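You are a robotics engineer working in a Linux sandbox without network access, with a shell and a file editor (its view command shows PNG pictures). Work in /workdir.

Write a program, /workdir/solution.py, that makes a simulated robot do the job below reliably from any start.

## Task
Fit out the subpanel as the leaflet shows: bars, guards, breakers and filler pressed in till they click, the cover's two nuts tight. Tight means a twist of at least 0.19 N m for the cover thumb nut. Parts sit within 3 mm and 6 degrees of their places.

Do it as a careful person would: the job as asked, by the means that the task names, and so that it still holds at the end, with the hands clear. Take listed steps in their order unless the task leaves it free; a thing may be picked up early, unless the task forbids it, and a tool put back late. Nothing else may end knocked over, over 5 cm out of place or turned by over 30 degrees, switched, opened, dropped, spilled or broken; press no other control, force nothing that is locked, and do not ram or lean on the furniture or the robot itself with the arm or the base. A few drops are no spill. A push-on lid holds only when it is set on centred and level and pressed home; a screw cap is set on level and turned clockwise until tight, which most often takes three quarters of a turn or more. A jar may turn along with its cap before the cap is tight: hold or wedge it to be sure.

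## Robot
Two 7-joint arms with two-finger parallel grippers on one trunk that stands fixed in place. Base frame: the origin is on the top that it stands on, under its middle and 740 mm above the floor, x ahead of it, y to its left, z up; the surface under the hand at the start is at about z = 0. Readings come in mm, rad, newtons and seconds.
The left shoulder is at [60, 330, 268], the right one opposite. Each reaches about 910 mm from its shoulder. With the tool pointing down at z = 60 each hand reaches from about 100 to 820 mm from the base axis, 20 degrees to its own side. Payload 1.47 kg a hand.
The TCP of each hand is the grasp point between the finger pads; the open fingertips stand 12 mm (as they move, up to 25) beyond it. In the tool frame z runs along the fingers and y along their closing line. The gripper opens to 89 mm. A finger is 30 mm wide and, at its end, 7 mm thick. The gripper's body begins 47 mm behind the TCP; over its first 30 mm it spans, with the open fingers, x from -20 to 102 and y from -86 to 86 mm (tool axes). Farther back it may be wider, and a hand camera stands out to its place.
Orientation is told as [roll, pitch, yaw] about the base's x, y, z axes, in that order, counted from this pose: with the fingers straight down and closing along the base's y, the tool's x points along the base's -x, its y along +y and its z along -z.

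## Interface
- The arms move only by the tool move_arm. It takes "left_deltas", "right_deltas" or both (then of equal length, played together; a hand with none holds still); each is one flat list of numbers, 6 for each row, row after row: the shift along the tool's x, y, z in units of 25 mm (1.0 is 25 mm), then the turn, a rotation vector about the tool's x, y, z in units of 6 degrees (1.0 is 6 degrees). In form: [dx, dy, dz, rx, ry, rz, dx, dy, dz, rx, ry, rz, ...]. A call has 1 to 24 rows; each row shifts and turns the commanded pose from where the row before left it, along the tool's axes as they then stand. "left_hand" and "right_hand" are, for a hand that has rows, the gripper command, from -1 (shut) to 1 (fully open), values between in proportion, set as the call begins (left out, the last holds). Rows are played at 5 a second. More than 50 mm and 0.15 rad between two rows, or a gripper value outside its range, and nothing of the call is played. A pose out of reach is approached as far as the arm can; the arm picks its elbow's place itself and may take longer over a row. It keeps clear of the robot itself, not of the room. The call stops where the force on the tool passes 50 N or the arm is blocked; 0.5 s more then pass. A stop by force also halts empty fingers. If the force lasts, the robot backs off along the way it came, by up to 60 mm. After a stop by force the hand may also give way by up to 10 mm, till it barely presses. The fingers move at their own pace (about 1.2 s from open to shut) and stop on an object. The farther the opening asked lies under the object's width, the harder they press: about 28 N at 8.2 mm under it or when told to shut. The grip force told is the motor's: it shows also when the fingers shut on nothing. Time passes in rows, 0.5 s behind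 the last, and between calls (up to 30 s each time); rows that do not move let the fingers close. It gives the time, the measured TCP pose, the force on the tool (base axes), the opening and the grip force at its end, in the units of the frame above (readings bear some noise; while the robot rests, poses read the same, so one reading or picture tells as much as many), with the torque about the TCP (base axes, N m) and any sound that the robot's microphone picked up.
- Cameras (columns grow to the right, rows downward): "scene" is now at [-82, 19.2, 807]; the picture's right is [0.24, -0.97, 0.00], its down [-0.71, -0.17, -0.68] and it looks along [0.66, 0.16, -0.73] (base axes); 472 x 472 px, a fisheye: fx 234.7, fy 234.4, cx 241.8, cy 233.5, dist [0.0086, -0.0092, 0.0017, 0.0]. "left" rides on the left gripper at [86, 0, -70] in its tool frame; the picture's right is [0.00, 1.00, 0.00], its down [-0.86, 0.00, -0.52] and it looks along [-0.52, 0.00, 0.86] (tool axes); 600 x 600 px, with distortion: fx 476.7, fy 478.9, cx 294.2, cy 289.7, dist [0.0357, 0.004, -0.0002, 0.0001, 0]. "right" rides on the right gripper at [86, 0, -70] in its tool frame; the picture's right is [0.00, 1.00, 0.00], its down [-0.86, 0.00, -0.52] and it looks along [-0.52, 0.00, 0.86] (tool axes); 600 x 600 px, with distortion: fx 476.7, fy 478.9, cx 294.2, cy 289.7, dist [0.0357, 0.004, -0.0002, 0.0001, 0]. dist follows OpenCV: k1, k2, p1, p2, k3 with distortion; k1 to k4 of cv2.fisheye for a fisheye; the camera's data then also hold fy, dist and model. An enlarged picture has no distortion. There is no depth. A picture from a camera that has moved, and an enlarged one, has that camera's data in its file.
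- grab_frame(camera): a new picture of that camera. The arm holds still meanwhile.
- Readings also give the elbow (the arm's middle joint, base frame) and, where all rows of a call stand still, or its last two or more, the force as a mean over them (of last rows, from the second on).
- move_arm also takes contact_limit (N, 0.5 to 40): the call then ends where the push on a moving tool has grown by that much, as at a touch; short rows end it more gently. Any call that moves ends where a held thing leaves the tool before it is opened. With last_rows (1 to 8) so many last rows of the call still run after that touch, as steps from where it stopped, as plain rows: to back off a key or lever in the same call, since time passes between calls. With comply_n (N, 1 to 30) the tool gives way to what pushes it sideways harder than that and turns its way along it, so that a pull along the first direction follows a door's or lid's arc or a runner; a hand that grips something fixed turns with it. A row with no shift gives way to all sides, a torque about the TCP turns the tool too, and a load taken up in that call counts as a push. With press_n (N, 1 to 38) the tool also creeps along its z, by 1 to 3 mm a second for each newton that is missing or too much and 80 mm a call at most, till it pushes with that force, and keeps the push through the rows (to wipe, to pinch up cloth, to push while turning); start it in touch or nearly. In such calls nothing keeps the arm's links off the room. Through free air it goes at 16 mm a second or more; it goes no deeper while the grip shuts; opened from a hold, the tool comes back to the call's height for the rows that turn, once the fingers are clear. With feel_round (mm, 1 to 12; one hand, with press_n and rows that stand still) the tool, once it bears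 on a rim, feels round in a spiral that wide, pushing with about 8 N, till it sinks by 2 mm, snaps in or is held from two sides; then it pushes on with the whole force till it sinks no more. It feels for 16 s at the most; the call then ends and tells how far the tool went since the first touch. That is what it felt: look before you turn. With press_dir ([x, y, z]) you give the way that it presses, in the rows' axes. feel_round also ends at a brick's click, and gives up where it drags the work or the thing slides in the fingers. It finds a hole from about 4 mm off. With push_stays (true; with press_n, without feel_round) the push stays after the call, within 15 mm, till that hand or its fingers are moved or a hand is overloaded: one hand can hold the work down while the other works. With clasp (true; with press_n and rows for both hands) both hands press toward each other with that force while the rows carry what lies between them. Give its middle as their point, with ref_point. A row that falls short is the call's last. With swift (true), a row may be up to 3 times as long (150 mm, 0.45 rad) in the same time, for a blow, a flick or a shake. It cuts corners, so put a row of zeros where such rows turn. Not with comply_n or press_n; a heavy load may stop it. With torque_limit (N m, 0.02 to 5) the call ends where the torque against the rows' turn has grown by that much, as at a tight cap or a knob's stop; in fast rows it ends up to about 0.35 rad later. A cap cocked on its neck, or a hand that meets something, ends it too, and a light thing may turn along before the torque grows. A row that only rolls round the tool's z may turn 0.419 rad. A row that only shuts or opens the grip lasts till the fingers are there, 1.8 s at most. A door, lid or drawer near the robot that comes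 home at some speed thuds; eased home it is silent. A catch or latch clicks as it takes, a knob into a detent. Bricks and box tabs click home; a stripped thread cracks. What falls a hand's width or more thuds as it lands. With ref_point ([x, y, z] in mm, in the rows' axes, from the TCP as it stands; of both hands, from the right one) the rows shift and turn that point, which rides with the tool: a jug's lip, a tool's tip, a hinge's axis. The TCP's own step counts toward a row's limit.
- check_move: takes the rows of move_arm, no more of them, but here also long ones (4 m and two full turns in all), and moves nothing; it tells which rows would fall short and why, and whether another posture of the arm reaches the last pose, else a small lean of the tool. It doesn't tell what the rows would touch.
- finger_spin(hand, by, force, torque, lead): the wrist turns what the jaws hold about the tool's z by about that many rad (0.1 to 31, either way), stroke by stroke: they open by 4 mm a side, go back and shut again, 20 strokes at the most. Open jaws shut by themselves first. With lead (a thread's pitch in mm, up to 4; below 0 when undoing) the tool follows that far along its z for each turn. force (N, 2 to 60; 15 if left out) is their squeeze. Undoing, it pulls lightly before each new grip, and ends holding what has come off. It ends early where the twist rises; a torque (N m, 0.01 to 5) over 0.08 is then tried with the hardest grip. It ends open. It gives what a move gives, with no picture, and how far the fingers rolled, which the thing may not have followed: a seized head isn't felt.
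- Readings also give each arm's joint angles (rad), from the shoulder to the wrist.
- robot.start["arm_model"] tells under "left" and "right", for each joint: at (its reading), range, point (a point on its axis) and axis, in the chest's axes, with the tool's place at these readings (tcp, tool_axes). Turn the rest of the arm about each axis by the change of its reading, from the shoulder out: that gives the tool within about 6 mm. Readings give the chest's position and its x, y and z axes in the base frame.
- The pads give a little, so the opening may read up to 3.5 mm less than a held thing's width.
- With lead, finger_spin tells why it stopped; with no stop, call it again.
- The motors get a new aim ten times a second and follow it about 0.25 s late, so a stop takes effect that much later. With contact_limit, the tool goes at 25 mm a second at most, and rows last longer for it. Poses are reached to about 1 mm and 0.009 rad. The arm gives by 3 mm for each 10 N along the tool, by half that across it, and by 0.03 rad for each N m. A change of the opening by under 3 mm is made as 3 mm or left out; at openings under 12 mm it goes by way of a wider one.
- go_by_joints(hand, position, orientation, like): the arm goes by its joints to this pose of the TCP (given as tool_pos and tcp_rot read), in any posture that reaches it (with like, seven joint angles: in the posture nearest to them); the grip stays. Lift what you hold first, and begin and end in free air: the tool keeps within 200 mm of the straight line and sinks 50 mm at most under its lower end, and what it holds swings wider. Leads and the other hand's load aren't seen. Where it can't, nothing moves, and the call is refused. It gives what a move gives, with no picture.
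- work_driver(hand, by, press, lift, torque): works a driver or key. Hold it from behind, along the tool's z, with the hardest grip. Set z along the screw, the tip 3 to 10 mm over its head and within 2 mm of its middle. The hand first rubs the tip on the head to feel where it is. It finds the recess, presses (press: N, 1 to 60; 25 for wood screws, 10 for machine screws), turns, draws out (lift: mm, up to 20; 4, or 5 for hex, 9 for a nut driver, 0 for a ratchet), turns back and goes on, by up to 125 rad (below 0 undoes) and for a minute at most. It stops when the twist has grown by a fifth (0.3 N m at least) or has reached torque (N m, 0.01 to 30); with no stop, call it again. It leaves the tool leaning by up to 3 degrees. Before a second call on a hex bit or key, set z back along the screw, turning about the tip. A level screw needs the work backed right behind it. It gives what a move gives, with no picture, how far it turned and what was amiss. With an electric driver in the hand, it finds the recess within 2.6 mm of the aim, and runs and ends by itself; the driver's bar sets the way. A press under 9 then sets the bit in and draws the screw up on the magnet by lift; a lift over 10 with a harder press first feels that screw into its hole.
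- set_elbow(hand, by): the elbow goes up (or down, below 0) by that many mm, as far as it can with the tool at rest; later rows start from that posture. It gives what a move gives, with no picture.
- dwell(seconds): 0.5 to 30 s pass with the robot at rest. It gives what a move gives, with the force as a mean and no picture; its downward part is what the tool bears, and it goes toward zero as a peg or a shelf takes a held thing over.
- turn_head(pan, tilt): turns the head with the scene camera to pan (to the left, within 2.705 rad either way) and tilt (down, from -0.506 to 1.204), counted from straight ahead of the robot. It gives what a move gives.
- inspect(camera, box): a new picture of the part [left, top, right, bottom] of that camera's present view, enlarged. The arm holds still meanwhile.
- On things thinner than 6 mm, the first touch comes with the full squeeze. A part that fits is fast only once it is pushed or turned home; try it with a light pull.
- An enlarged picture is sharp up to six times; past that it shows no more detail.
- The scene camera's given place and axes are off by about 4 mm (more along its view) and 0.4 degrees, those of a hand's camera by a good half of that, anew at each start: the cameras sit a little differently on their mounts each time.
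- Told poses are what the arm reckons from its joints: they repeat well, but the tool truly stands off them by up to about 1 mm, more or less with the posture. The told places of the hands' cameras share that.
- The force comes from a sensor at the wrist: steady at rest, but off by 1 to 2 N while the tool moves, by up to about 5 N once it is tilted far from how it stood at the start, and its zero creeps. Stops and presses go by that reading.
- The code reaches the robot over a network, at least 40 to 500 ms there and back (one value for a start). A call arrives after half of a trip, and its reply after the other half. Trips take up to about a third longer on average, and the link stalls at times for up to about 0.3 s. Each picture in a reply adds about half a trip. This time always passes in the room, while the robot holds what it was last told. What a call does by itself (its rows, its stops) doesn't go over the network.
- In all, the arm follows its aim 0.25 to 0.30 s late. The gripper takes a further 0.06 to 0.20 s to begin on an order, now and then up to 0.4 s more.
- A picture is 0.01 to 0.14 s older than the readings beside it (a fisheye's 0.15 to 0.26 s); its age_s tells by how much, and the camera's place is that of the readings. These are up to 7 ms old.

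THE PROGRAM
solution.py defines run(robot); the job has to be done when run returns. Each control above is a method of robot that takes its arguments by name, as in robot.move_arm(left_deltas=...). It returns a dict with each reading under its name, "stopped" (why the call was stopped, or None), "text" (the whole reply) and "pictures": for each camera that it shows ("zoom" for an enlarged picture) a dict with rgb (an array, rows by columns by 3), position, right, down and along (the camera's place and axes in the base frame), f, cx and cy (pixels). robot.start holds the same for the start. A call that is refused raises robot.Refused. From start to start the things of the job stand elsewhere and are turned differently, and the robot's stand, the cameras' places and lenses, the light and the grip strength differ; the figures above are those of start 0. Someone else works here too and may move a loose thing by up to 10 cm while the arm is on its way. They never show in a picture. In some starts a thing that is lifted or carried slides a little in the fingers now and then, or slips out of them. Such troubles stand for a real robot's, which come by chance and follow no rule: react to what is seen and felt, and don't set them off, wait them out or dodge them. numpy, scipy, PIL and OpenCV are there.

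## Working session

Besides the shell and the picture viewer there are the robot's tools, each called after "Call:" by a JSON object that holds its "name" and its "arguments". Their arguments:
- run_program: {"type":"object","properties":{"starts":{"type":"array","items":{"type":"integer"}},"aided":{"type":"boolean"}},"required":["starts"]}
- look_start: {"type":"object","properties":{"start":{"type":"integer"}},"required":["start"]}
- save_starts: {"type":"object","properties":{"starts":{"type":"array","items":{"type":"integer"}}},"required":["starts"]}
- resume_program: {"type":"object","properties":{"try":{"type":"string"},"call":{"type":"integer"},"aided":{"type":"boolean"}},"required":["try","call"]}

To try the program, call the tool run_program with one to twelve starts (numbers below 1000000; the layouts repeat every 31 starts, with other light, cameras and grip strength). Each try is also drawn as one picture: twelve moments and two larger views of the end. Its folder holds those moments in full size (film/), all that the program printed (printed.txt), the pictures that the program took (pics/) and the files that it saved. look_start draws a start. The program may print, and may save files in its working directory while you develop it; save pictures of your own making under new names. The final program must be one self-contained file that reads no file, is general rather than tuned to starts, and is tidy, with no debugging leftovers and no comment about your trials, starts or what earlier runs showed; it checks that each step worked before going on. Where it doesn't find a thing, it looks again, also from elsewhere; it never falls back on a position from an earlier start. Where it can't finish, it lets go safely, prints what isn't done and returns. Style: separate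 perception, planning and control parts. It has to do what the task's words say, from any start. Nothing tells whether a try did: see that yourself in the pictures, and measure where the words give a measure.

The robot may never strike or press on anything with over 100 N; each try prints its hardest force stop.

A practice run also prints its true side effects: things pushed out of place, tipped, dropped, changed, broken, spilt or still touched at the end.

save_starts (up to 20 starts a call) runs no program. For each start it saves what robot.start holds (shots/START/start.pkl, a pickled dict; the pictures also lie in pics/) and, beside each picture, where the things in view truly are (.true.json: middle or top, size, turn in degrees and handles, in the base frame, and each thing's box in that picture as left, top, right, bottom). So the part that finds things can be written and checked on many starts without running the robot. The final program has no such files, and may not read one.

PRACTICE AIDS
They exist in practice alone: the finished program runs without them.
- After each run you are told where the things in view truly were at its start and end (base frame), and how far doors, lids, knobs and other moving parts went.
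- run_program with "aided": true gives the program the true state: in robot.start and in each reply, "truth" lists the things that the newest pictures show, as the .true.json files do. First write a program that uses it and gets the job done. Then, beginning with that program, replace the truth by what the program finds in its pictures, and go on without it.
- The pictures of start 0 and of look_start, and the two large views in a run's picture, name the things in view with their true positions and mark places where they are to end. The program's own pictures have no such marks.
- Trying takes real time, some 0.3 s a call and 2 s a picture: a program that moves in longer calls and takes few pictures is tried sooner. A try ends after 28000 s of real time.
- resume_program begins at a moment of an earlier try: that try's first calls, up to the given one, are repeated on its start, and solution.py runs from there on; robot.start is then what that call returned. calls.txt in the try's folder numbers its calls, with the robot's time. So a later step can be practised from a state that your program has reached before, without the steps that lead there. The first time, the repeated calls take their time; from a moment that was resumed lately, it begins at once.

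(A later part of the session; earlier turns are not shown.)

```bash
cd /workdir; cat src/i_handling.py src/j_job.py
```

```text
# =============================================================================
# Handling: taking a part, setting it down, and fitting it
# =============================================================================


FORCES = (12, 22, 31, 39, 46)  # the steps by which a push grows till a part clicks
TIGHT = 0.26  # the twist for a nut, in N m: well over the 0.19 asked


class Handler:
    """Carries out one planned move of one thing."""

    def __init__(self, scout, thing, move):
        self.scout, self.body, self.world = scout, scout.body, scout.world
        self.thing, self.kind, self.move = thing, thing.kind, move
        self.arm = self.body.use(move.side)

    def pick(self):
        """Takes the thing; or leaves it and says no, if it lies otherwise than the plan supposed."""
        arm, thing, grip, opening = self.arm, self.thing, self.move.grip, self.move.opening
        tips = apply(thing.pose @ grip.tool, gripper_points(opening)[0])
        height = thing.corners[:, 2].max() + 10 - tips[:, 2].min()
        self.body.travel(arm, backed_off(thing.pose @ grip.tool, height) if not thing.on_mat else thing.pose @ grip.tool, opening)
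        arm.sink(backed_off(thing.pose @ grip.tool, height))
        seen = self.scout.confirm(arm, thing)
        if seen is None:
            return False
        above = backed_off(seen @ grip.tool, height)
        arm.line(above)
        arm.sink(seen @ grip.tool)
        arm.grip(max(0, grip.width - 12))
        if not self.holds(3 if self.kind is NUT else 2):
            arm.grip(opening)
            arm.line(above)
            self.body.planner.refused.append((arm.side, seen @ grip.tool))
            raise Setback("the fingers didn't shut on the part", thing.middle)
        self.world.things.remove(thing)
        self.body.load = Thing(self.kind, inverse(grip.tool))
        return True

    def holds(self, slack=4.5):
        return -slack < self.arm.width - self.move.grip.width < 2.5

    def hover(self, goal):
        """Brings the load just over all that is near its goal, and sees how it sits in the fingers.

        Gives the picture, the height, and how far the load has slid: infinite if it can't be made out.
        """
        arm, load = self.arm, self.body.load
        tool = goal @ inverse(load.pose)
        height = max(12, 6 - Relief(self.world).over(apply(tool, swept(load)), 6).min())
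        if norm(arm.aim[:2, 3] - tool[:2, 3]) > 15 or norm(rotvec(inverse(arm.aim) @ tool)) > 0.4:
            self.body.travel(arm, tool)
        arm.sink(raised(tool, height))
        if not self.holds():
            raise Setback("the part has left the fingers", arm.tool[:3, 3])
        view = self.scout.view(arm)
        for reach in (6, 15):
            held, match = fit_in_hand(view, self.kind, load.pose, reach)
            if match.support > 0.4:
                slide, load.pose = self.kind.gap(held, load.pose), held
                return view, height, slide
        return view, height, math.inf

    def let_go(self, opening, T):
        self.thing.pose, self.thing.revisions, self.body.load = T, 0, None
        self.world.things.append(self.thing)
        self.arm.grip(opening)

    def set_down(self, goal):
        arm = self.arm
        seen = self.hover(aloft(goal, self.move.grip))[2] < math.inf
        grip = Grip(inverse(self.body.load.pose), self.move.grip.width)
        tool = aloft(goal, grip) @ grip.tool
        if seen:
            arm.sink(raised(tool, 6))
        arm.touch(raised(tool, -3), 1.5, 3)
        self.let_go(self.move.opening, goal)
        arm.rise(15, step=5)

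    def put_back(self):
        """After a setback: gets the hand empty, with its load on the mat. Tells whether it was still held."""
        arm, planner, grip = self.arm, self.body.planner, self.move.grip
        goal = self.thing.pose if self.thing.on_mat else None
        for _ in range(5):
            arm.grip(max(0, grip.width - 12))
            if not self.holds():
                self.body.load = None
                return False
            if goal is not None:
                with contextlib.suppress(Setback):
                    self.set_down(goal)
                if not self.body.load:
                    return True
                planner.refused.append((arm.side, goal @ grip.tool))
            rest = self.kind.grounded(self.move.goal)
            goal = next(planner.places(arm.side, self.kind, rest, grip, self.move.opening, arm.tool[:3, 3], Relief(self.world)), None)
        with contextlib.suppress(Setback):
            arm.touch(raised(arm.aim, -arm.aim[2, 3]), 5, 4)
        self.let_go(self.move.opening, arm.tool @ self.body.load.pose)
        return True

    def fit(self, step):
        """Sets the load on its seat and makes it fast there."""
        arm, kind = self.arm, self.kind
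        aside = pose(1.5 * step.aside * self.world.box.pose[:3, 0])
        for miss in ((0, 0), (0, 0), (1.2, 0), (-1.2, 0), (0, 1.2), (0, -1.2)):
            seat, height = self.line_up()
            tool, short = shift(*miss) @ seat @ inverse(self.body.load.pose), self.shortfall()
            arm.settle(aside @ raised(tool, height))
            arm.clicked = False
            arm.touch(raised(tool, short or -3), 3, 10 if kind in BREAKERS + [FILLER, GUARD] else 4)
            if arm.tool[2, 3] - tool[2, 3] < short + (10 if kind is NUT else 4.5):
                self.make_fast(seat, short)
            if not self.body.load:
                break
            arm.rise(tool[2, 3] + height - arm.aim[2, 3], step=8)
        self.check_home()

    def finish(self):
        """Makes fast a part that already sits on its seat."""
        arm, goal = self.arm, self.move.goal
        if self.kind is COVER:
            return self.note(True)
        self.body.travel(arm, raised(goal @ self.move.grip.tool, 40), self.move.opening)
        arm.sink(raised(goal @ self.move.grip.tool, 40))
        seat = self.seat_in(self.scout.view(arm))
        if self.kind is NUT:
            arm.sink(raised(seat @ self.move.grip.tool, 6))
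            self.screw_down(seat)
        else:
            self.press_on_top(seat)
        self.check_home()

    def check_home(self):
        if self.thing.loose:
            raise Setback("the part doesn't go home", self.move.goal[:3, 3])

    def line_up(self):
        """Brings the load over its seat. Gives the seat's pose as this arm sees it, and the height."""
        view, height, slide = self.hover(self.move.goal)
        if slide > 6:
            view, height, slide = self.hover(self.move.goal)
        if slide == math.inf:
            raise Setback("the part can't be made out between the fingers")
        return self.seat_in(view), height

    def seat_in(self, view):
        """The seat's pose as a picture shows it. The cover has play on its studs, so it is no guide to them."""
        guides = [thing for thing in [self.world.box] + self.world.fitted if (self.kind, thing.kind) != (NUT, COVER)]
        return fit_box(view, guides, self.move.goal[:3, 3])[0] @ self.move.goal

    def shortfall(self):
        """How far over its seat a breaker has to be let go, where the fingers have no room beside its neighbours."""
        points = apply(self.move.goal @ inverse(self.body.load.pose), gripper_points(self.move.grip.width)[0])
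        points = points + np.arange(4, 40)[:, None, None] * Z
        clash = [thing.kind.shape.holds(apply(inverse(thing.pose), points), 0.5).any(1) for thing in self.world.fitted if thing.kind in BREAKERS]
        return 6 + np.nonzero(clash)[1].max() if self.kind in BREAKERS and np.any(clash) else 0

    def make_fast(self, seat, short):
        """Presses or screws the load home. A part that doesn't click is kept in the fingers where they can press it."""
        arm, kind = self.arm, self.kind
        if kind is NUT:
            self.let_go(self.move.grip.width + 8, self.move.goal)
            self.screw_down(seat)
        elif kind is COVER:
            self.release()
            self.note(self.scout.off_seat(arm, kind, seat) < 6)
        elif short or kind in BARS or kind is GUARD:  # bars and guards would slide in the fingers under the whole push
            if not short:
                arm.press(FORCES[:1])
            self.release(short)
            if self.thing.loose:
                self.press_on_top(seat)
        else:
            arm.press(FORCES)
            if arm.clicked:
                self.release()

    def note(self, home):
        if home and self.thing.loose:
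            self.thing.loose, self.thing.pose = False, self.move.goal
            self.world.fitted.append(self.thing)

    def release(self, short=0):
        self.let_go(self.move.grip.width + 6, self.move.goal)
        self.note(self.arm.clicked)
        self.arm.rise(22 + short, step=8)

    def press_on_top(self, seat):
        arm, corners = self.arm, self.kind.shape.corners
        spot = corners[corners[:, 2] > self.kind.shape.high[2] - 0.1].mean(0)
        top = hanging(apply(seat, spot + fingertip(0) * Z), heading(arm.aim[:, 0]))
        arm.grip(0)
        arm.line(raised(top, max(6, arm.aim[2, 3] - top[2, 3])))
        arm.touch(raised(top, -3), 2, 4)
        arm.press(FORCES)
        self.note(arm.clicked)
        arm.rise(15, step=8)

    def screw_down(self, seat):
        arm = self.arm
        arm.settle(hanging(apply(seat, (0, 0, 9.5 + fingertip(self.move.grip.width))), heading(arm.aim[:, 0])))
        rolled = 0.0
        for _ in range(6):
            rolled += arm.spin(31, force=15, torque=TIGHT, lead=1.0)
            if arm.stopped:
                break
        tight = "torque asked for" in arm.stopped
        if arm.width < self.move.grip.width + 6:
            arm.grip(self.move.grip.width + 10)
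        arm.rise(22, step=8)
        self.note(tight and self.scout.off_seat(arm, NUT, seat) < (5 if rolled > 25 else 2.5))

# =============================================================================
# The job: fetch each part, turn it upright where need be, and fit it
# =============================================================================


class Job:
    def __init__(self, robot):
        feet = [Thing(COLUMN, shift(*model["point"][0][:2]), False) for model in map(robot.start["arm_model"].get, ("left", "right"))]
        self.world = World(feet + [Thing(MAST, shift(), False)])
        self.planner = Planner(robot.start, self.world)
        self.body = Body(robot, self.planner)
        self.scout = Scout(self.body)
        self.todo = leaflet_steps()
        self.finishes = 0  # how often the present step's part was pressed or turned again where it sat

    def wanted(self):
        return Counter(step.kind for step in self.todo)

    def stock(self):
        """How many of the parts still wanted are known."""
        return Counter(thing.kind for thing in self.world.things if thing.loose) & self.wanted()

    def prepare(self):
        self.scout.survey()
        self.scout.calibrate(self.planner.handy_sides()[0])
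        self.scout.explore(lambda: self.stock() == self.wanted())

    def work(self):
        while self.todo:
            self.do(self.todo[0])
            self.todo.pop(0)

    def leave(self):
        """Takes the hands clear, and tells what isn't done."""
        for arm in self.body.arms.values():
            try:
                self.body.park(arm)
            except Setback as setback:
                print(f"The {arm.side} arm stays where it is: {setback}")
        for step in self.todo:
            print(f"Not done: {step.name}")

    def do(self, step):
        """Works at one step till its part is fast."""
        doubt, setbacks, stock, fitted = None, 0, self.stock(), len(self.world.fitted)
        self.planner.refused.clear()
        self.finishes = 0
        for _ in range(40):
            try:
                spot, doubt = doubt, None
                if spot is not None:
                    self.recover(spot, stock)
                stock = self.stock()
                if setbacks == 4:  # the right part may yet lie elsewhere
                    self.scout.explore(lambda: False)
                self.advance(step)
            except Setback as setback:
                print(f"{step.name}: {setback}")
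                doubt, setbacks = setback.where, setbacks + (4 if isinstance(setback, Lost) else 1)
            if len(self.world.fitted) > fitted:
                return
            if setbacks > 13:
                break
        raise Setback(f"giving up on the {step.name}")

    def recover(self, spot, stock):
        """Looks anew where something went amiss: for each missing part of the former stock, and at each whose pose is in doubt."""
        known = list(self.world.things)
        self.scout.review(spot)
        for kind in stock - self.stock():
            with contextlib.suppress(Lost):
                self.scout.search(kind, stock[kind], spot)
        for thing in list(self.world.things):
            if thing.loose and thing.kind in PARTS and (thing.doubted or thing.on_mat and thing not in known):
                thing.doubted = False
                self.scout.rummage(thing.kind, thing.middle, 25, thing)

    def advance(self, step):
        """Makes one move with the step's part."""
        self.scout.search(step.kind)
        handler = self.finisher(step)
        if handler:
            return handler.finish()
        thing, move = self.choose(step)
        self.scout.calibrate(move.side)
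        handler = Handler(self.scout, thing, move)
        try:
            if handler.pick():
                handler.fit(step) if move.final else handler.set_down(move.goal)
        except Setback as setback:
            thing.troubles, thing.doubted = thing.troubles + 1, setback.where is not None
            if isinstance(setback, Obstacle):
                self.planner.refused.append((move.side, (move.goal if self.body.load else thing.pose) @ move.grip.tool))
            where = handler.arm.tool[:3, 3]
            if self.body.load and not handler.put_back():
                raise Setback("the part slipped out of the fingers", where) from setback
            raise
        finally:
            if self.body.load:
                handler.put_back()

    def finisher(self, step):
        """A handler for the step's part if it sits loose on its seat already, or None."""
        seat = raised(self.world.box.pose @ step.seat, 3 if step.kind is NUT else 1)
        seated = [thing for thing in self.world.of_kind(step.kind) if step.kind.gap(thing.pose, seat) < 5.5]
        move = self.planner.finishing_move(step) if seated and self.finishes < 2 else None
        if not move:
            return None
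        self.finishes += 1
        return Handler(self.scout, seated[0], move)

    def choose(self, step):
        """The best planned move whose poses the robot can take, and the part that it moves."""
        def bother(thing):
            return thing.troubles // 2, thing.on_mat, step.kind.rest_of(thing.pose) > 0, norm(thing.middle - self.world.box.middle)
        things = sorted(self.world.of_kind(step.kind), key=bother)
        for _ in range(24):
            gc.collect()  # earlier plans leave large maps behind
            thing, move = next(self.planner.choices(things, step), (None, None))
            if not move:
                break
            arm = self.body.use(move.side)
            beyond = [T @ move.grip.tool for T in (thing.pose, aloft(move.goal, move.grip)) if not arm.can_take(T @ move.grip.tool)]
            if not beyond:
                return thing, move
            self.planner.refused += [(move.side, tool) for tool in beyond]
        self.planner.refused.clear()
        things[0].troubles += 1
        raise Setback("there is no way to take the part", things[0].middle)


def run(robot):
    job = Job(robot)
    try:
        job.prepare()
        job.work()
    except Exception as trouble:
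        print(f"Stopped: {trouble}")
    job.leave()
```

```bash
cd /workdir; cat src/b_models.py; cat dev/hook.py dev/build.py dev/exp13.py dev/lib.py dev/ed.py
```

```text
# =============================================================================
# Models: the subpanel, its parts, the leaflet's steps and the gripper.
# The box's x runs to the robot's right and its y away from the robot.
# =============================================================================

SIDES = (-1, 1)


def span(half, middle=0.0):
    return middle - half, middle + half


def ring(middle, radius, normal, sides=10):
    """The rim of a hole, as lines drawn on a face."""
    spoke = radius * np.roll(normal, 1)
    points = [middle + apply(turn(normal, 2 * math.pi * k / sides), spoke) for k in range(sides)]
    return [(points[k - 1], points[k], normal) for k in range(sides)]


class Kind:
    """A sort of thing: how it looks, how it can lie, and between which faces it can be pinched.

    painted: (paint, solid) pairs.
    ups: the directions in it that can point up when it lies still; so many of the first are the usual ones.
    repeat: how often it looks the same in a full turn about its z.
    pinches: (axis, block): the block's two faces across that axis take the fingers.
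    flips: axes about which half a turn leaves its outline nearly the same.
    pitch: a shift along its x that leaves most of its edges where they were.
    bulk: the solids that the arms keep clear of, if these are more than it has.
    """

    def __init__(self, name, painted, ups=(Z,), usual=1, repeat=1, pinches=(), flips=(), marks=(), piece=6.0, pitch=0, bulk=None):
        self.name, self.usual, self.repeat, self.pinches = name, usual, repeat, pinches
        self.paints = [paint for paint, _ in painted]
        self.shape = Shape([solid for _, solid in painted], piece, marks)
        self.middle = (self.shape.low + self.shape.high) / 2
        self.radius = norm(self.shape.corners - self.middle).max()
        self.twins = [turn(Z, 2 * math.pi * k / repeat) for k in range(repeat)]
        self.slides = [shift(s * pitch) for s in SIDES if pitch]
        self.aliases = self.slides + [pose(self.middle) @ turn(axis, math.pi) @ pose(-self.middle) for axis in flips]
        self.bulk = bulk or self.shape.solids
        self.rests = [self.grounded(righting(up)) for up in unit(np.array(ups))]

    def grounded(self, T):
        """A pose turned like this one, in which the thing lies on the table over the origin."""
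        middle = apply(T, self.middle)
        return shift(-middle[0], -middle[1], -apply(T, self.shape.corners)[:, 2].min()) @ T

    def settled(self, T):
        """This pose, or the rest on the table that it is very near to."""
        up = max(((rest @ twin)[2, :3] for rest in self.rests for twin in self.twins), key=T[2, :3].dot)
        rest = shift(*apply(T, self.middle)[:2]) @ self.grounded(righting(T[:3, :3] @ up) @ T)
        return rest if self.gap(rest, T) < 2.5 else T

    def gap(self, A, B):
        """How far a thing's corners move, at most, between two poses."""
        return min(norm(apply(A @ twin - B, self.shape.corners)).max() for twin in self.twins)

    def rest_of(self, T):
        """The number of the rest that a thing in this pose is nearest to."""
        return int(np.argmax([max((T @ twin)[2, :3] @ rest[2, :3] for twin in self.twins) for rest in self.rests]))


def breaker(name, half, body, handle, button=False):
    foot = [(-half, 14), (half, 14)] + [(s * (half - inset), z) for s in SIDES for inset, z in ((0, 2.5), (2.3, 0))]
    casing, nose = block(span(half), span(36), (14, 44), 1.2), block(span(half), span(21), (44, 64), 1.2)
    lever = block(span(half - 3), (-2, 7), (64, 73), 1.2)
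    painted = [(body, extrude(1, (-36, 13.8), foot)), (body, extrude(1, (18.2, 36), foot)),
               (body, casing), (body, nose), (handle, lever)]
    if button:
        painted.append(("button", block(span(5), (9.5, 17.5), (64, 67), 0.6)))
    whole = block(span(half), span(36), (0, 44))
    pinches = [(1, whole), (1, nose), (0, whole), (0, block(span(half), span(21), (0, 64)))]
    pinches += [(2, block(span(half - 2), ys, (0, top))) for ys, top in (((-21, -2), 64), ((-2, 7), 73), ((-36, -22), 44), ((22, 36), 44))]
    return Kind(name, painted, (Z, X, -X, Y, -Y), 3, 1, pinches, [Z])


def bar(name, screws, paint):
    body, places = block(span(7 * screws + 1), span(6.5), (0, 16), 1.2), 14 * np.arange(screws) - 7 * (screws - 1)
    heads = [lathe(x, 0, [(3.9, 16), (3.9, 16.9)], 10) for x in places]
    holes = [line for x in places for s in SIDES for line in ring((x, s * 6.5, 8), 2.1, s * Y, 8)]
    return Kind(name, [(paint, solid) for solid in [body] + heads], (Z, Y, X, -Z), 2, 2, [(axis, body) for axis in range(3)], [X], holes, pitch=14)


def tray(x, y, inner, floor, top, wall, lead, deep):
    """A holder on its pedestal: four walls, each with a sloping lead-in."""
    def section(middle, half, s):
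        return [(middle + s * (half + out), z) for out, z in ((0, floor), (wall, floor), (wall, top), (lead, top), (0, top - deep))]
    solids = [block(span(inner[0] + wall, x), span(inner[1] + wall, y), (4, floor), 1)]
    for s in SIDES:
        solids += [extrude(0, span(inner[0], x), section(y, inner[1], s)),
                   extrude(1, span(inner[1] + wall, y), section(x, inner[0], s))]
    return solids


def bay(number):
    return (number - 4.5) * 25.4


RIM, PLATE = 66.0, 4.0  # the height of the box, and the thickness of its cover
HOLDERS, LUGS, STUDS = [(35, -66), (-60, 66)], [(30, 66), (75, 66)], [(116, 56), (-116, -70)]


def box():
    solids = [block(span(131), span(91), (0, 4))]
    for s in SIDES:
        solids += [block(span(135), (s * 91, s * 95), (0, RIM + 0.3)), block((s * 131, s * 135), span(91), (0, RIM + 0.3)),
                   block((s * 135, s * 157), span(11), (0, 3))]
    solids += tray(0, 0, (101.9, 36.6), 19, 30, 5, 2, 3)
    solids += [extrude(1, span(36.6), [(bay(k + 0.5) + dx, z) for dx, z in ((-2.45, 19), (2.45, 19), (0, 21.6))]) for k in range(2, 8)]
    solids += [extrude(0, span(7, bay(k)), [(14.75, 19), (17.25, 19), (17.25, 28), (16, 31), (14.75, 28)]) for k in range(1, 9)]
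    for (x, y), half in zip(HOLDERS, (36.5, 50.5)):
        solids += tray(x, y, (half, 7), 37, 41, 3.5, 1.8, 2)
    for x, y in LUGS:
        solids += [block(span(12, x), span(12, y), (4, 39), 1),
                   np.vstack([block(span(a, x), span(b, y), (39, top)) for a, b, top in ((7, 5, 51), (5, 7, 51), (5, 5, 53))])]
    for x, y in STUDS:
        solids += [lathe(x, y, [(7, 4), (7, RIM)]), lathe(x, y, [(3, RIM), (3, 82), (2, 83)])]
    return Kind("box", [("steel", solid) for solid in solids], piece=7.93)


def cover():
    plate = [block(span(137), (s * 22.2, s * 97), (0, PLATE)) for s in SIDES]
    plate += [block((s * 103, s * 137), span(22.2), (0, PLATE)) for s in SIDES]
    handle = block(span(28), (-50, -38), (PLATE - 2, 22), 2)
    marks = [line for x, y in STUDS for line in ring((x, y, PLATE), 4, Z, 12)]
    return Kind("cover", [("grey", solid) for solid in plate] + [("dark", handle)], pinches=[(1, handle)], marks=marks, piece=9.0)


def guard():
    walls = [block(span(11), (s * 7.4, s * 11), (0, 15)) for s in SIDES] + [block((s * 7.4, s * 11), span(7.4), (0, 15)) for s in SIDES]
    painted = [("yellow", solid) for solid in walls + [block(span(11), span(11), (15, 19), 0.9)]]
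    return Kind("guard", painted, (Z, X, -Z), 1, 4, [(axis, block(span(11), span(11), (0, 19))) for axis in (0, 1)], piece=5.0)


def nut():
    painted = [("brass", lathe(0, 0, [(12, 4.5), (12, 14)], 24)), ("brass", lathe(0, 0, [(7.7, 0), (7.7, 4.5)], 20))]
    pinches = [(1, block(span(4), span(12), (4.5, 14))), (2, block(span(6), span(6), (0, 14)))]
    return Kind("nut", painted, (Z, X, -Z), 1, 36, pinches, marks=ring((0, 0, 0), 4, -Z) + ring((0, 0, 14), 4, Z))


def filler():
    plug, handle = block(span(10.5), span(21.6), (0, 6)), block(span(6), span(16), (8, 18), 1.2)
    painted = [("dark", plug), ("dark", block(span(12), span(26), (6, 8))), ("dark", handle)]
    pinches = [(axis, solid) for axis in (0, 1) for solid in (handle, block(span(12), span(26), (4, 10)))]
    return Kind("filler", painted, (Z, (0.88, 0, -0.47), (0.97, 0, 0.24), -Z), 1, 2, pinches, piece=5.0)


BOX, COVER, GUARD, NUT, FILLER = box(), cover(), guard(), nut(), filler()
GROUND_BAR, NEUTRAL_BAR = BARS = bar("ground bar", 5, "brass"), bar("neutral bar", 7, "silver")
MAIN = breaker("main breaker", 25, "dark", "white")
BLUE = breaker("blue breaker", 12, "dark", "blue")
RED = breaker("red breaker", 12, "grey", "red")
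FAULT = breaker("ground fault breaker", 12, "white", "dark", button=True)
SLIM_BREAKERS = [BLUE, RED, FAULT]  # these differ in little but their colours
BREAKERS = [MAIN] + SLIM_BREAKERS
LEAFLET = Kind("leaflet", [("white", extrude(0, span(210), [(-96, 0), (-93, 0), (57, 265), (60, 265)])),
                           ("grey", block(span(210), (-92, 96), (0, 3)))], piece=20.0,
               bulk=[extrude(0, span(220), [(-96, 0), (62, 275), (75, 275), (100, 0)])])
COLUMN = Kind("arm's foot", [("white", lathe(0, 0, [(64, 0), (64, 12)])), ("white", lathe(0, 0, [(50, 12), (50, 330)])),
                             ("white", block((-112, -50), span(22), (15, 70)))], piece=50.0)
MAST = Kind("mast", [("grey", lathe(0, 0, [(51, 0), (51, 50)])), ("dark", block((-70, 78), span(27), (50, 130))),
                     ("dark", np.vstack([lathe(-5, 0, [(24, 130)]), lathe(-85, 0, [(24, 850)])]))], piece=100.0)
PARTS = [GROUND_BAR, NEUTRAL_BAR, GUARD, MAIN, BLUE, RED, FAULT, NUT, FILLER]

WIDEST = 89.0
CAMERA = pose((86, 0, -70), turn(Y, -0.5434)[:3, :3] @ turn(Z, math.pi / 2)[:3, :3])  # in the tool's frame
PAD = 15.5  # half the width of a finger


def fingertip(width):
    """How far the fingertips stand beyond the TCP at this opening."""
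    return math.sqrt(55 ** 2 - (width / 2 - 8.9) ** 2) - 29.5


def fingers(width):
    tip, inner = fingertip(width), width / 2
    solids = []
    for s in SIDES:
        solids += [block(span(PAD), (s * inner, s * (inner + 7)), (tip - 42, tip)),
                   block(span(8.5), (s * (inner + 7), s * (inner + 13)), (tip - 46, tip - 10))]
    return solids


def hand(width):
    """The gripper behind its fingers, with its camera."""
    tip, inner = fingertip(width), width / 2
    link = [(inner + 5, tip - 42), (inner + 16, tip - 42), (inner + 38, tip - 65), (inner + 48, tip - 76), (inner + 36, tip - 86), (inner, tip - 70)]
    camera = block((73, 117), span(14), (-100, -62))
    return [extrude(0, span(12), [(s * y, z) for y, z in link]) for s in SIDES] + [
        np.vstack([block(span(22), span(50), (-60, -47)), block(span(38), span(45), (-150, -130))]),
        block((-58, -32), span(16), (-120, -82)), camera, np.vstack([block((80, 95), span(8), (-100, -85)), block((30, 40), span(8), (-135, -120))])]


def about_pads(T):
    """A motion about the middle of the pads, in the tool's frame."""
    return shift(z=15) @ T @ shift(z=-15)


def hanging(position, yaw, lean=0.0):
    """A tool pose with the camera toward yaw; lean tips the fingers toward the camera's side."""
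    return pose(position) @ turn(Z, yaw) @ turn(X, math.pi) @ turn(Y, lean)


Grip = namedtuple("Grip", "tool width")  # the tool's pose in the thing's frame, and the thing's width there
Step = namedtuple("Step", "name kind seat grips aside", defaults=[0])  # aside: 1 if its only neighbour is on its left


def from_above(width, tip, places, yaws=(0, math.pi)):
    """Grips with the fingertips at this height of a part, which leave them room at its seat."""
    return [Grip(hanging((x, y, tip + fingertip(width)), yaw), width) for x, y in places for yaw in yaws]


def leaflet_steps():
    along_bar = from_above(13, 6, [(x, 0) for x in (0, -10, 10, -20, 20)])
    steps = [Step(kind.name, kind, shift(*at, 37), along_bar) for kind, at in zip(BARS, HOLDERS)]
    steps += [Step(f"{which} guard", GUARD, shift(*at, 39), from_above(22, 5, [(0, 0)], (math.pi / 2, -math.pi / 2)))
              for which, at in zip(("left", "right"), LUGS)]
    steps += [Step(f"{kind.name} in bay {int(n)}", kind, shift(bay(n), 0, 19), from_above(42, 46, [(5 * aside, 0)]), aside)
              for kind, n, aside in ((MAIN, 1.5, 0), (BLUE, 3, 1), (BLUE, 6, 0), (RED, 4, 1), (RED, 5, 0), (FAULT, 7, 1))]
    steps += [Step(COVER.name, COVER, shift(z=RIM), from_above(12, 6.5, [(0, -44)]))]
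    steps += [Step(f"{which} nut", NUT, shift(*at, RIM + PLATE), from_above(24, 3.5, [(0, 0)], np.arange(4) * math.pi / 2))
              for which, at in zip(("far", "near"), STUDS)]
    return steps + [Step(FILLER.name, FILLER, shift(bay(8), 0, RIM), from_above(32, 9.5, [(4.5, 0)]), 1)]

# ---------------- development hooks (never in the final file)
import pickle,time,base64,zlib,os
np.set_printoptions(precision=2,suppress=True,linewidth=200)
_log=open('log.txt','w'); _G=dict(n=0,clock=0,truth={},t0=time.time(),job=None)
def LOG(*a): print(f"[{_G['n']} {_G['clock']:.0f}s {time.time()-_G['t0']:.0f}]",*a,file=_log,flush=True)
def SAY(*a): LOG(*a); _print(*a)
_print=print
def print(*a,**k):
    if 'file' not in k: LOG('PRINT',*a)
    _print(*a,**k)
def six(T): return np.append(T[:3,3],rotvec(T)/DEG)
class Spy:
    def __init__(s,r): s._r=r; s.start=r.start; s.Refused=r.Refused
    def __getattr__(s,name):
        f=getattr(s._r,name)
        def g(**k):
            _G['n']+=1
            if time.time()-_G['t0']>LIMIT: raise TimeUp()
            t0=time.time()
            try: rep=f(**k)
            except s._r.Refused as e: LOG('  REFUSED',name,str(e)[:150],{a:np.array(v) for a,v in k.items() if a in('position','like')},[a.joints for a in _G['job'].body.arms.values() if a.side==k.get('hand')]); raise
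            e=_G.setdefault('T',{}).setdefault(name,[0,0]); e[0]+=1; e[1]+=time.time()-t0
            _G['clock']=rep.get('clock',_G['clock'])
            t=rep.get('truth')
            if t:
                _G['truth']=t['things'] if isinstance(t,dict) else t
                _G.setdefault('all',{}).update({(o['name'],tuple(o['centre'])):o for o in _G['truth']})
            side=k.get('hand') or ('left' if 'left_deltas' in k else 'right')
            if name=='check_move':
                if 'every row' not in rep['text'] and 'another posture' not in rep['text']: LOG('  check',rep['text'][:200].replace('\n',' '))
            elif name!='inspect':
                extra={a:v for a,v in rep.items() if not a.startswith(('left_','right_','chest','head','stop')) and 'joints allow' not in a and a not in('text','pictures','truth','clock','arm_model') and v is not None}
                opts={a:v for a,v in k.items() if not a.endswith('deltas') and a not in('hand','position','orientation','like','press_dir')}
                if opts or extra or rep['stopped'] or norm(np.array(rep[side+'_ft_force']))>6:
                    LOG('  ',name,side[0],{a:round(v,2) if isinstance(v,float) else v for a,v in opts.items()},'p',np.array(rep[side+'_tool_pos']),'F',np.array(rep[side+'_ft_force']),'M',np.array(rep[side+'_torque']),'w',rep[side+'_width'],extra or '',(rep['stopped'] or '')[:90])
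< truncated lines 263-271 >
...   T=place(match.x); i=e.index
            a=(v.pixels(apply(T,sh.middle[i]-0.4*sh.half[i]))+.5)*1.5-.5; b=(v.pixels(apply(T,sh.middle[i]+0.4*sh.half[i]))+.5)*1.5-.5
            for p,q,f in zip(a,b,fit): cv2.line(im,tuple((p*16).astype(int)),tuple((q*16).astype(int)),(0,255,255) if f>0.4 else (255,60,200),1,cv2.LINE_AA,4)
        cv2.imwrite(f"o{_G['n']:04d}_{tag}{j or ''}.jpg",im[...,::-1],[1,80])
def keep(tag,view,**k):
    pickle.dump(dict(png=cv2.imencode('.png',view.rgb)[1],f=view.f,centre=view.centre,told=view.told,pose=view.pose,camera=view.camera,
        things=[(t.kind.name,t.pose,t.loose) for t in _G['job'].world.things],width=_G['job'].body.arms[view.camera].width,truth=_G['truth'],**k),open(f"k{_G['n']:04d}_{tag}.pkl",'wb'))
def wrapf(name,after,owner=None):
    f=getattr(owner,name) if owner else globals()[name]
    def g(*a,**k):
        r=f(*a,**k); after(r,*a,**k); return r
    if owner: setattr(owner,name,g)
    else: globals()[name]=g
def _hand(r,view,kind,held,reach):
    LOG(' in hand',kind.name,six(shift(z=-15)@r[0]@inverse(held)@shift(z=15)),'sup %.2f seen %.0f'%(r[1].support,r[1].seen),r[1].doubt[:3]); draw_match('hand',r[1]); keep('hand',view,kind=kind.name,held=held)
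wrapf('fit_in_hand',_hand)
def _box(r,view,things,about): LOG(' box fit',r[1].x*[1,1,1,1e3,1e3,1e3],'sup %.2f seen %.0f'%(r[1].support,r[1].seen)); draw_match('box',r[1])
wrapf('fit_box',_box)
def _cal(r,views,things): LOG(' calib',r[2].x*[1,1,1e3,1,1,1,1e3,1e3,1e3],'sup %.2f'%r[2].support,len(views),r[2].doubt[:6]); draw_match('cal',r[2])
wrapf('calibrate',_cal)
def _lying(r,view,kind,T,reach):
    LOG(' pregrasp',kind.name,reach,'merit %.2f'%r[0],'moved',(r[1]-T)[:3,3],'%.1f'%kind.gap(r[1],T))
    if _G.get('pre')!=_G['n']: _G['pre']=_G['n']; draw_match('pre',_G['near']); keep('pre',view,kind=kind.name,T=T)
wrapf('fit_near',lambda r,*a:_G.update(near=r[1]))
wrapf('fit_lying',_lying)
def _rum(r,s,sup=()):
    for T in sup: LOG(' VET moved %.1f'%s.kind.gap(T,r[1]),'rest',s.kind.rest_of(T),'>',s.kind.rest_of(r[1]))
    LOG(' RUMMAGE',s.kind.name,'merit %.2f'%r[0],apply(r[1],s.kind.middle),'up',r[1][2,:3],[(o['name'],o['centre'],o['tilt']) for o in _G['truth'] if norm(np.array(o['centre'])-apply(r[1],s.kind.middle))<40])
    s.rate(r[1],1); draw_match('rum',_G['near'])
    for k,v in enumerate(s.views): keep(f'rum{k}',v,kind=s.kind.name,T=r[1])
wrapf('best',_rum,Rummage)
wrapf('search',lambda r,s,kind,count=1,spot=None:spot is None or LOG(' searched',kind.name,count,spot),Scout)
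def _id(r,finder,at,kinds,*a,**k):
    LOG(' identify',r and '%.2f %s rest %d'%(r[0],r[1].kind.name,r[1].kind.rest_of(r[1].pose)),finder.view.ground(at,10)[:2]); keep('id',finder.view,at=at,mat=finder.mat,found=r and (r[0],r[1].kind.name,r[1].pose))
wrapf('identify',_id,Finder)
def _rv(r,s,point): LOG(' reviewed',point,[(t.kind.name,t.kind.rest_of(t.pose),t.middle) for t in s.world.things if t.loose and norm(t.middle-point)<200],[(o['name'],o['centre'],o['tilt']) for o in _G['truth'] if norm(np.array(o['centre'])-point)<200])
wrapf('review',_rv,Scout)
def _loc(r,s,arm,kind,seat): LOG(' off seat',kind.name,'%.1f'%r,'sup %.2f'%_G['near'].support); draw_match('seat',_G['near'])
wrapf('off_seat',_loc,Scout)
_fin=Handler.finish
def finish(s): LOG('FINISH',s.kind.name); return _fin(s)
Handler.finish=finish
def _cf(r,s,arm,thing):
    if r is None: LOG(' REPLAN',thing.kind.name)
wrapf('confirm',_cf,Scout)
def _lean(T): return math.degrees(math.atan2(T[2,0],-T[2,2]))
_pick=Handler.pick
def pick(s):
    thing,m=s.thing,s.move
    LOG('MOVE',thing.kind.name,m.side,'from',thing.middle,'r%d'%thing.kind.rest_of(thing.pose),'final' if m.final else 'rest %d'%thing.kind.rest_of(m.goal),'lean %.0f>%.0f w %.0f/%.0f'%(_lean(thing.pose@m.grip.tool),_lean(m.goal@m.grip.tool),m.grip.width,m.opening),'to',m.goal[:3,3]); return _pick(s)
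Handler.pick=pick
_touch=Arm.touch
def touch(s,goal,step,force):
    r=_touch(s,goal,step,force); LOG(' TOUCH',r,(s.tool-goal)[:3,3],s.clicked); return r
Arm.touch=touch
wrapf('shortfall',lambda r,s:r and LOG(' SHORT',r),Handler)
_arr=Arm._check_arrival
def arr(s,goal,*a):
    e=s.tool[:3,3]-goal[:3,3]; _G.setdefault('E',[]).append((_G['n'],*e,*rotvec(pose(rotation=s.tool[:3,:3]@goal[:3,:3].T))/DEG))
    if norm(e)>2: LOG('  MISS',e,'F',s.force,s.text[:300].replace('\n',' | ') if norm(e)>6 else '')
    return _arr(s,goal,*a)
Arm._check_arrival=arr
def _route(r,s,side,tool,joints,goal,width,load=None,*a):
    if r and load:
        qs=[s.arms[side].solve(r.lift,joints,14,False)[0][0]]+[q for _,q in r.waypoints]; P=s.arms[side].forward(np.vstack([np.linspace(a,b,8) for a,b in zip(qs,qs[1:])]))[0]
        LOG(' CARRY',load.kind.name,'low %.0f'%apply_each(P,apply(load.pose,load.kind.shape.corners))[...,2].min(1).max(),'len %.0f'%norm(np.diff(P[:,:3,3],axis=0)).sum(),'direct %.0f'%norm((goal-tool)[:2,3]),len(r.waypoints))
wrapf('route',_route,Planner)
KINDS={k.name:k for k in PARTS+[BOX,COVER,LEAFLET,COLUMN,MAST]}
def state(job,robot):
    w=job.world
    return dict(things=[(t.kind.name,t.pose,t.loose,t in w.fitted) for t in w.things],maps=[np.packbits(m) for m in(w.clear,w.strange,w.table)],mats=w.mats,todo=len(job.todo),refused=job.planner.refused,
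        arms={k:(a.mount,a.calibrated,a.aim) for k,a in job.body.arms.items()},start={k:v for k,v in robot.start.items() if k in('arm_model','chest position')},n=_G['n'])
def restore(job,d):
    w=job.world; w.things[:]=[Thing(KINDS[n],T,l) for n,T,l,_ in d['things']]; w.fitted=[t for t,e in zip(w.things,d['things']) if e[3]]; w.box=[t for t in w.things if t.kind is BOX][0]
    w.clear,w.strange,w.table=[np.unpackbits(m).reshape(w.clear.shape)>0 for m in d['maps']]; w.inland=widen(w.table,-8)>0; w.mats=d['mats']; job.todo=job.todo[len(job.todo)-d['todo']:]; job.planner.refused=d['refused']
    if hasattr(job,'body'):
        for k,a in job.body.arms.items(): a.mount,a.calibrated,aim=d['arms'][k]; a.aim=aim if norm(aim[:3,3]-a.tool[:3,3])<3 else a.tool
_adv=Job.advance
def advance(s,step,*a):
    LOG('STEP',step.name); pickle.dump(state(s,_G['robot']),open(f"s{_G['n']:04d}.pkl",'wb')); return _adv(s,step,*a)
Job.advance=advance
RESUME=None
import traceback
class TimeUp(BaseException): pass
def work(s):
    _G['failed']=[]
    while s.todo and len(_G['failed'])<2:
        try: s.do(s.todo[0])
        except Exception as e:
            print('FAILED',s.todo[0].name,repr(e)[:200]); LOG(traceback.format_exc()); _G['failed'].append(s.todo[0].name)
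            if s.body.load: return
        s.todo.pop(0)
Job.work=work
LIMIT=8000
def run(robot):
    d=RESUME and pickle.loads(zlib.decompress(base64.b64decode(RESUME)))
    robot=_G['robot']=Spy(robot)
    if d: robot.start={**robot.start,**d['start']}; _G['n']=d['n']
    job=_G['job']=Job(robot)
    try:
        if d: restore(job,d)
        else: job.prepare(); LOG('FOUND',Counter(t.kind.name for t in job.world.things if t.loose))
        job.work()
    except Setback as e: print('Stopped:',e)
    except TimeUp: print('TIME UP')
    finally:
        if job.world.box: pickle.dump(state(job,robot),open('end.pkl','wb'))
        global LIMIT; LIMIT+=200
        try: job.leave()
        except TimeUp: pass
        np.save('E.npy',np.array(_G.get('E',[]))); LOG('END',{k:(v[0],round(v[1]/v[0],1)) for k,v in _G.get('T',{}).items()},'cpu %.0f'%time.process_time(),'rss',__import__('resource').getrusage(0).ru_maxrss//1024); _print('left',len(job.todo),'failed',_G.get('failed'),'calls',_G['n'],'clock',_G['clock'],'real %.0f'%(time.time()-_G['t0']))
"""build.py [final | dev [state.pkl] [extra.py]]"""
import sys,glob,zlib,base64,ast
s=''.join(open(f).read() for f in sorted(glob.glob('/workdir/src/*.py')))
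if sys.argv[1]!='final':
    s+=open('/workdir/dev/hook.py').read()
    for a in sys.argv[2:]:
        s+='\nRESUME=%r\n'%base64.b64encode(zlib.compress(open(a,'rb').read())).decode() if a.endswith('.pkl') else open(a).read()
ast.parse(s); open('/workdir/solution.py','w').write(s)

# one forced drop over the box in some runs; the job then goes on as it would
_lineup=Handler.line_up; _rng=np.random.default_rng(int.from_bytes(os.urandom(2),'big'))
_G['dropat']=int(_rng.integers(14)) if _rng.random()<0.7 else -1
def line_up(s):
    job=_G['job']; k=14-len(job.todo)
    if k!=_G['dropat']: return _lineup(s)
    _G['dropat']=-1
    arm=s.arm; load=s.body.load; goal=s.move.goal; box=job.world.box.pose
    off=box[:3,3]-goal[:3,3]; off[2]=0
    m=apply(goal,s.kind.middle); P=pose(m+off*_rng.uniform(0,0.7)+np.append(_rng.normal(0,12,2),0))@flat(0,0,_rng.normal(0,0.35 if s.kind is not COVER else 0.12))@pose(-m)@goal
    tool=P@inverse(load.pose); tool=tool@turn(Y,_rng.normal(0,0.15))
    low=apply(tool@load.pose,s.kind.shape.corners)[:,2].min(); tool=raised(tool,(_rng.uniform(70,100) if k<5 else _rng.uniform(103,115))-low)
    s.body.travel(arm,tool); arm.line(tool,5,8); arm.grip(89); arm._play([[0]*6]*8)
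    SAY('FORCED DROP',s.kind.name,tool[:3,3])
    raise Setback('forced drop',arm.tool[:3,3])
Handler.line_up=line_up
import glob,pickle,sys,os,time
sys.path.insert(0,'/workdir/dev')
def load_src(g,upto='z'):
    for f in sorted(glob.glob('/workdir/src/*.py')):
        if os.path.basename(f)[0]<=upto: exec(compile(open(f).read(),f,'exec'),g)
load_src(globals(),os.environ.get('UPTO','z'))
np.set_printoptions(precision=2,suppress=True,linewidth=200)
def pk(path): return pickle.load(open(path,'rb'))[0]
def overlay(view,items,scale=1,gamma=0.7,crop=None,img=None):
    """items: (shape, shape->camera pose[,colour])"""
    im=(255*(view.rgb/255.)**gamma).astype('uint8') if img is None else img
    im=cv2.resize(im,None,fx=scale,fy=scale,interpolation=cv2.INTER_CUBIC)
    for it in items:
        sh,T=it[:2]; col=it[2] if len(it)>2 else (0,255,255)
        i=sh.visible(inverse(T)[:3,3])
        i=i[~view.blocked(apply(view.pose@T,sh.middle[i]))]
        a=(view.pixels(apply(T,sh.middle[i]-0.55*sh.half[i]))+.5)*scale-.5; b=(view.pixels(apply(T,sh.middle[i]+0.55*sh.half[i]))+.5)*scale-.5
        for p,q in zip(a,b):
            if max(abs(p).max(),abs(q).max())<2e4: cv2.line(im,tuple((p*16).astype(int)),tuple((q*16).astype(int)),col,1,cv2.LINE_AA,4)
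    if crop is not None:
        x0,y0,x1,y1=[int(max(0,v*scale)) for v in crop]; im=im[y0:y1,x0:x1]
    return im
def sheet(ims,out='/tmp/m.png',cols=3,size=None):
    from PIL import Image
    size=size or max(max(i.shape[:2]) for i in ims)
    W=Image.new('RGB',(size*min(cols,len(ims)),size*((len(ims)+cols-1)//cols)))
    for k,a in enumerate(ims):
        if a.size==0: continue
        im=Image.fromarray(np.ascontiguousarray(a)); s=size/max(im.size)
        if abs(s-1)>1e-3: im=im.resize((max(1,int(im.size[0]*s)),max(1,int(im.size[1]*s))),Image.LANCZOS)
        W.paste(im,(size*(k%cols),size*(k//cols)))
    W.save(out)
def text(im,s,y=12):
    im=np.ascontiguousarray(im); cv2.putText(im,s,(3,y),0,0.42,(0,0,0),3); cv2.putText(im,s,(3,y),0,0.42,(255,255,0),1); return im
def edge_offsets(match,shape,names=None,minn=3):
    """per model edge, the 3d displacement which the pictures ask for"""
    rows={}
    for e,(view,sh,place) in zip(match.edges,match.terms):
        if sh is not shape or not len(e.at): continue
        T=place(match.x); J=np.stack([(e.moved(T@pose(a*0.01))-e.moved(T))*100 for a in np.eye(3)],1)
        like=e.likeness(e.moved(T),0.5); k=like.argmax(1)
        for i in range(len(k)):
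            if like[i,k[i]]>0.1: rows.setdefault(int(sh.edge[e.index[i],0]),[]).append((J[i],e.offset[i,k[i]]-e.moved(T)[i],1/(0.1+e.pixel[i])))
    for n,r in sorted(rows.items()):
        if len(r)<minn: continue
        J=np.array([a[0] for a in r]);o=np.array([a[1] for a in r]);w=np.array([a[2] for a in r])
        ww=w.copy()
        for _ in range(8):
            d=np.linalg.solve((J*ww[:,None]**2).T@J+np.eye(3)*1.0,(J*ww[:,None]**2).T@o); ww=w/np.sqrt(1+((J@d-o)/0.15)**2)
        m=shape.edge[:,0]==n; mid=shape.middle[m].mean(0); ax=np.abs(shape.half[m][0]).argmax()
        print('xyz'[ax],'mid',mid,'len %.0f'%(2*norm(shape.half[m]).sum()),'n',len(r),'d',d,'rms %.2f'%np.median(np.abs(J@d-o)))
KINDS={k.name:k for k in PARTS+[BOX,COVER,LEAFLET,COLUMN,MAST]}
def load_state(path):
    d=pickle.load(open(path,'rb')); w=World([Thing(KINDS[n],T,l) for n,T,l,_ in d['things']]); w.fitted=[t for t,e in zip(w.things,d['things']) if e[3]]; w.box=[t for t in w.things if t.kind is BOX][0]
    w.clear,w.strange,w.table=[np.unpackbits(m).reshape(w.clear.shape)>0 for m in d['maps']]; w.mats=d['mats']; w.inland=widen(w.table,-8)>0
    P=Planner(d['start'],w); P.refused=d['refused']; return w,P,leaflet_steps()[-d['todo']:],d
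def draw_world(w):
    im=np.zeros(w.clear.shape+(3,),np.uint8); im[w.table]=(70,70,70); im[w.clear]=(60,120,60); im[w.strange]=(255,0,0)
    for th in w.things:
        for so in th.kind.shape.solids: stamp(im,apply(th.pose,so),(255,255,0) if th.loose else (150,150,255))
    return im[::-1,::-1].copy()
def load_view(path):
    d=pickle.load(open(path,'rb')); T=d['told']
    v=View(dict(rgb=cv2.imdecode(d['png'],1),f=d['f'],cx=d['centre'][0],cy=d['centre'][1],right=T[:3,0],down=T[:3,1],along=T[:3,2],position=T[:3,3]),d['camera'],inverse(T)@d['pose'])
    v.blockers=[(finger_shape(round(d['width'])),v.tool)]+[(KINDS[n].shape,T) for n,T,l in d['things'] if not l]
    return v,d
def lean(T): return math.degrees(math.atan2(T[2,0],-T[2,2]))
def crop_on(v,kind,T,margin=8,items=None,size=400):
    px=v.project(apply(T,kind.shape.corners)); c=(px.min(0)+px.max(0))/2; h=(px.max(0)-px.min(0)).max()/2+margin
    return overlay(v,[(kind.shape,inverse(v.pose)@T)] if items is None else items,size/2/h,crop=(*(c-h),*(c+h)))
def dump_pose(v,d): return d['T'] if 'T' in d else v.tool@d['held']
import json
def run_of(i): return sorted(glob.glob(f'/workdir/runs/02[356]_start{i}'))[-1]
def pic_views(run,n=None):
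    out=[]
    for f in sorted(glob.glob(run+'/pics/*_zoom.json'))[:n]:
        j=json.load(open(f)); j['rgb']=cv2.imread(f[:-5]+'.png')[...,::-1].copy(); v=View(j); v.blockers=[(finger_shape(89),v.tool),(COLUMN.shape,shift(60,330)),(COLUMN.shape,shift(60,-330)),(MAST.shape,shift())]; out.append(v)
    return out
def truth_of(i):
    out={}
    for f in glob.glob(f'/workdir/shots/{i}/pics/*.true.json'):
        t=json.load(open(f))
        for o in (t['things'] if isinstance(t,dict) else t): out[o['name'],tuple(o['centre'])]=o
    return list(out.values())
def sub(f,a,b):
    f=f if '/' in f else [x for x in __import__('glob').glob('/workdir/src/*.py') if x.split('/')[-1].startswith(f)][0]
    s=open(f).read(); assert s.count(a)==1,(f,s.count(a),a); open(f,'w').write(s.replace(a,b))
def between(f,a,z,b):
    """replaces from a up to (not including) z; z None: to the end"""
    f=f if '/' in f else [x for x in __import__('glob').glob('/workdir/src/*.py') if x.split('/')[-1].startswith(f)][0]
    s=open(f).read(); assert s.count(a)==1,(f,s.count(a),a); i=s.index(a); j=len(s) if z is None else s.index(z,i+len(a)); open(f,'w').write(s[:i]+b+s[j:])
```

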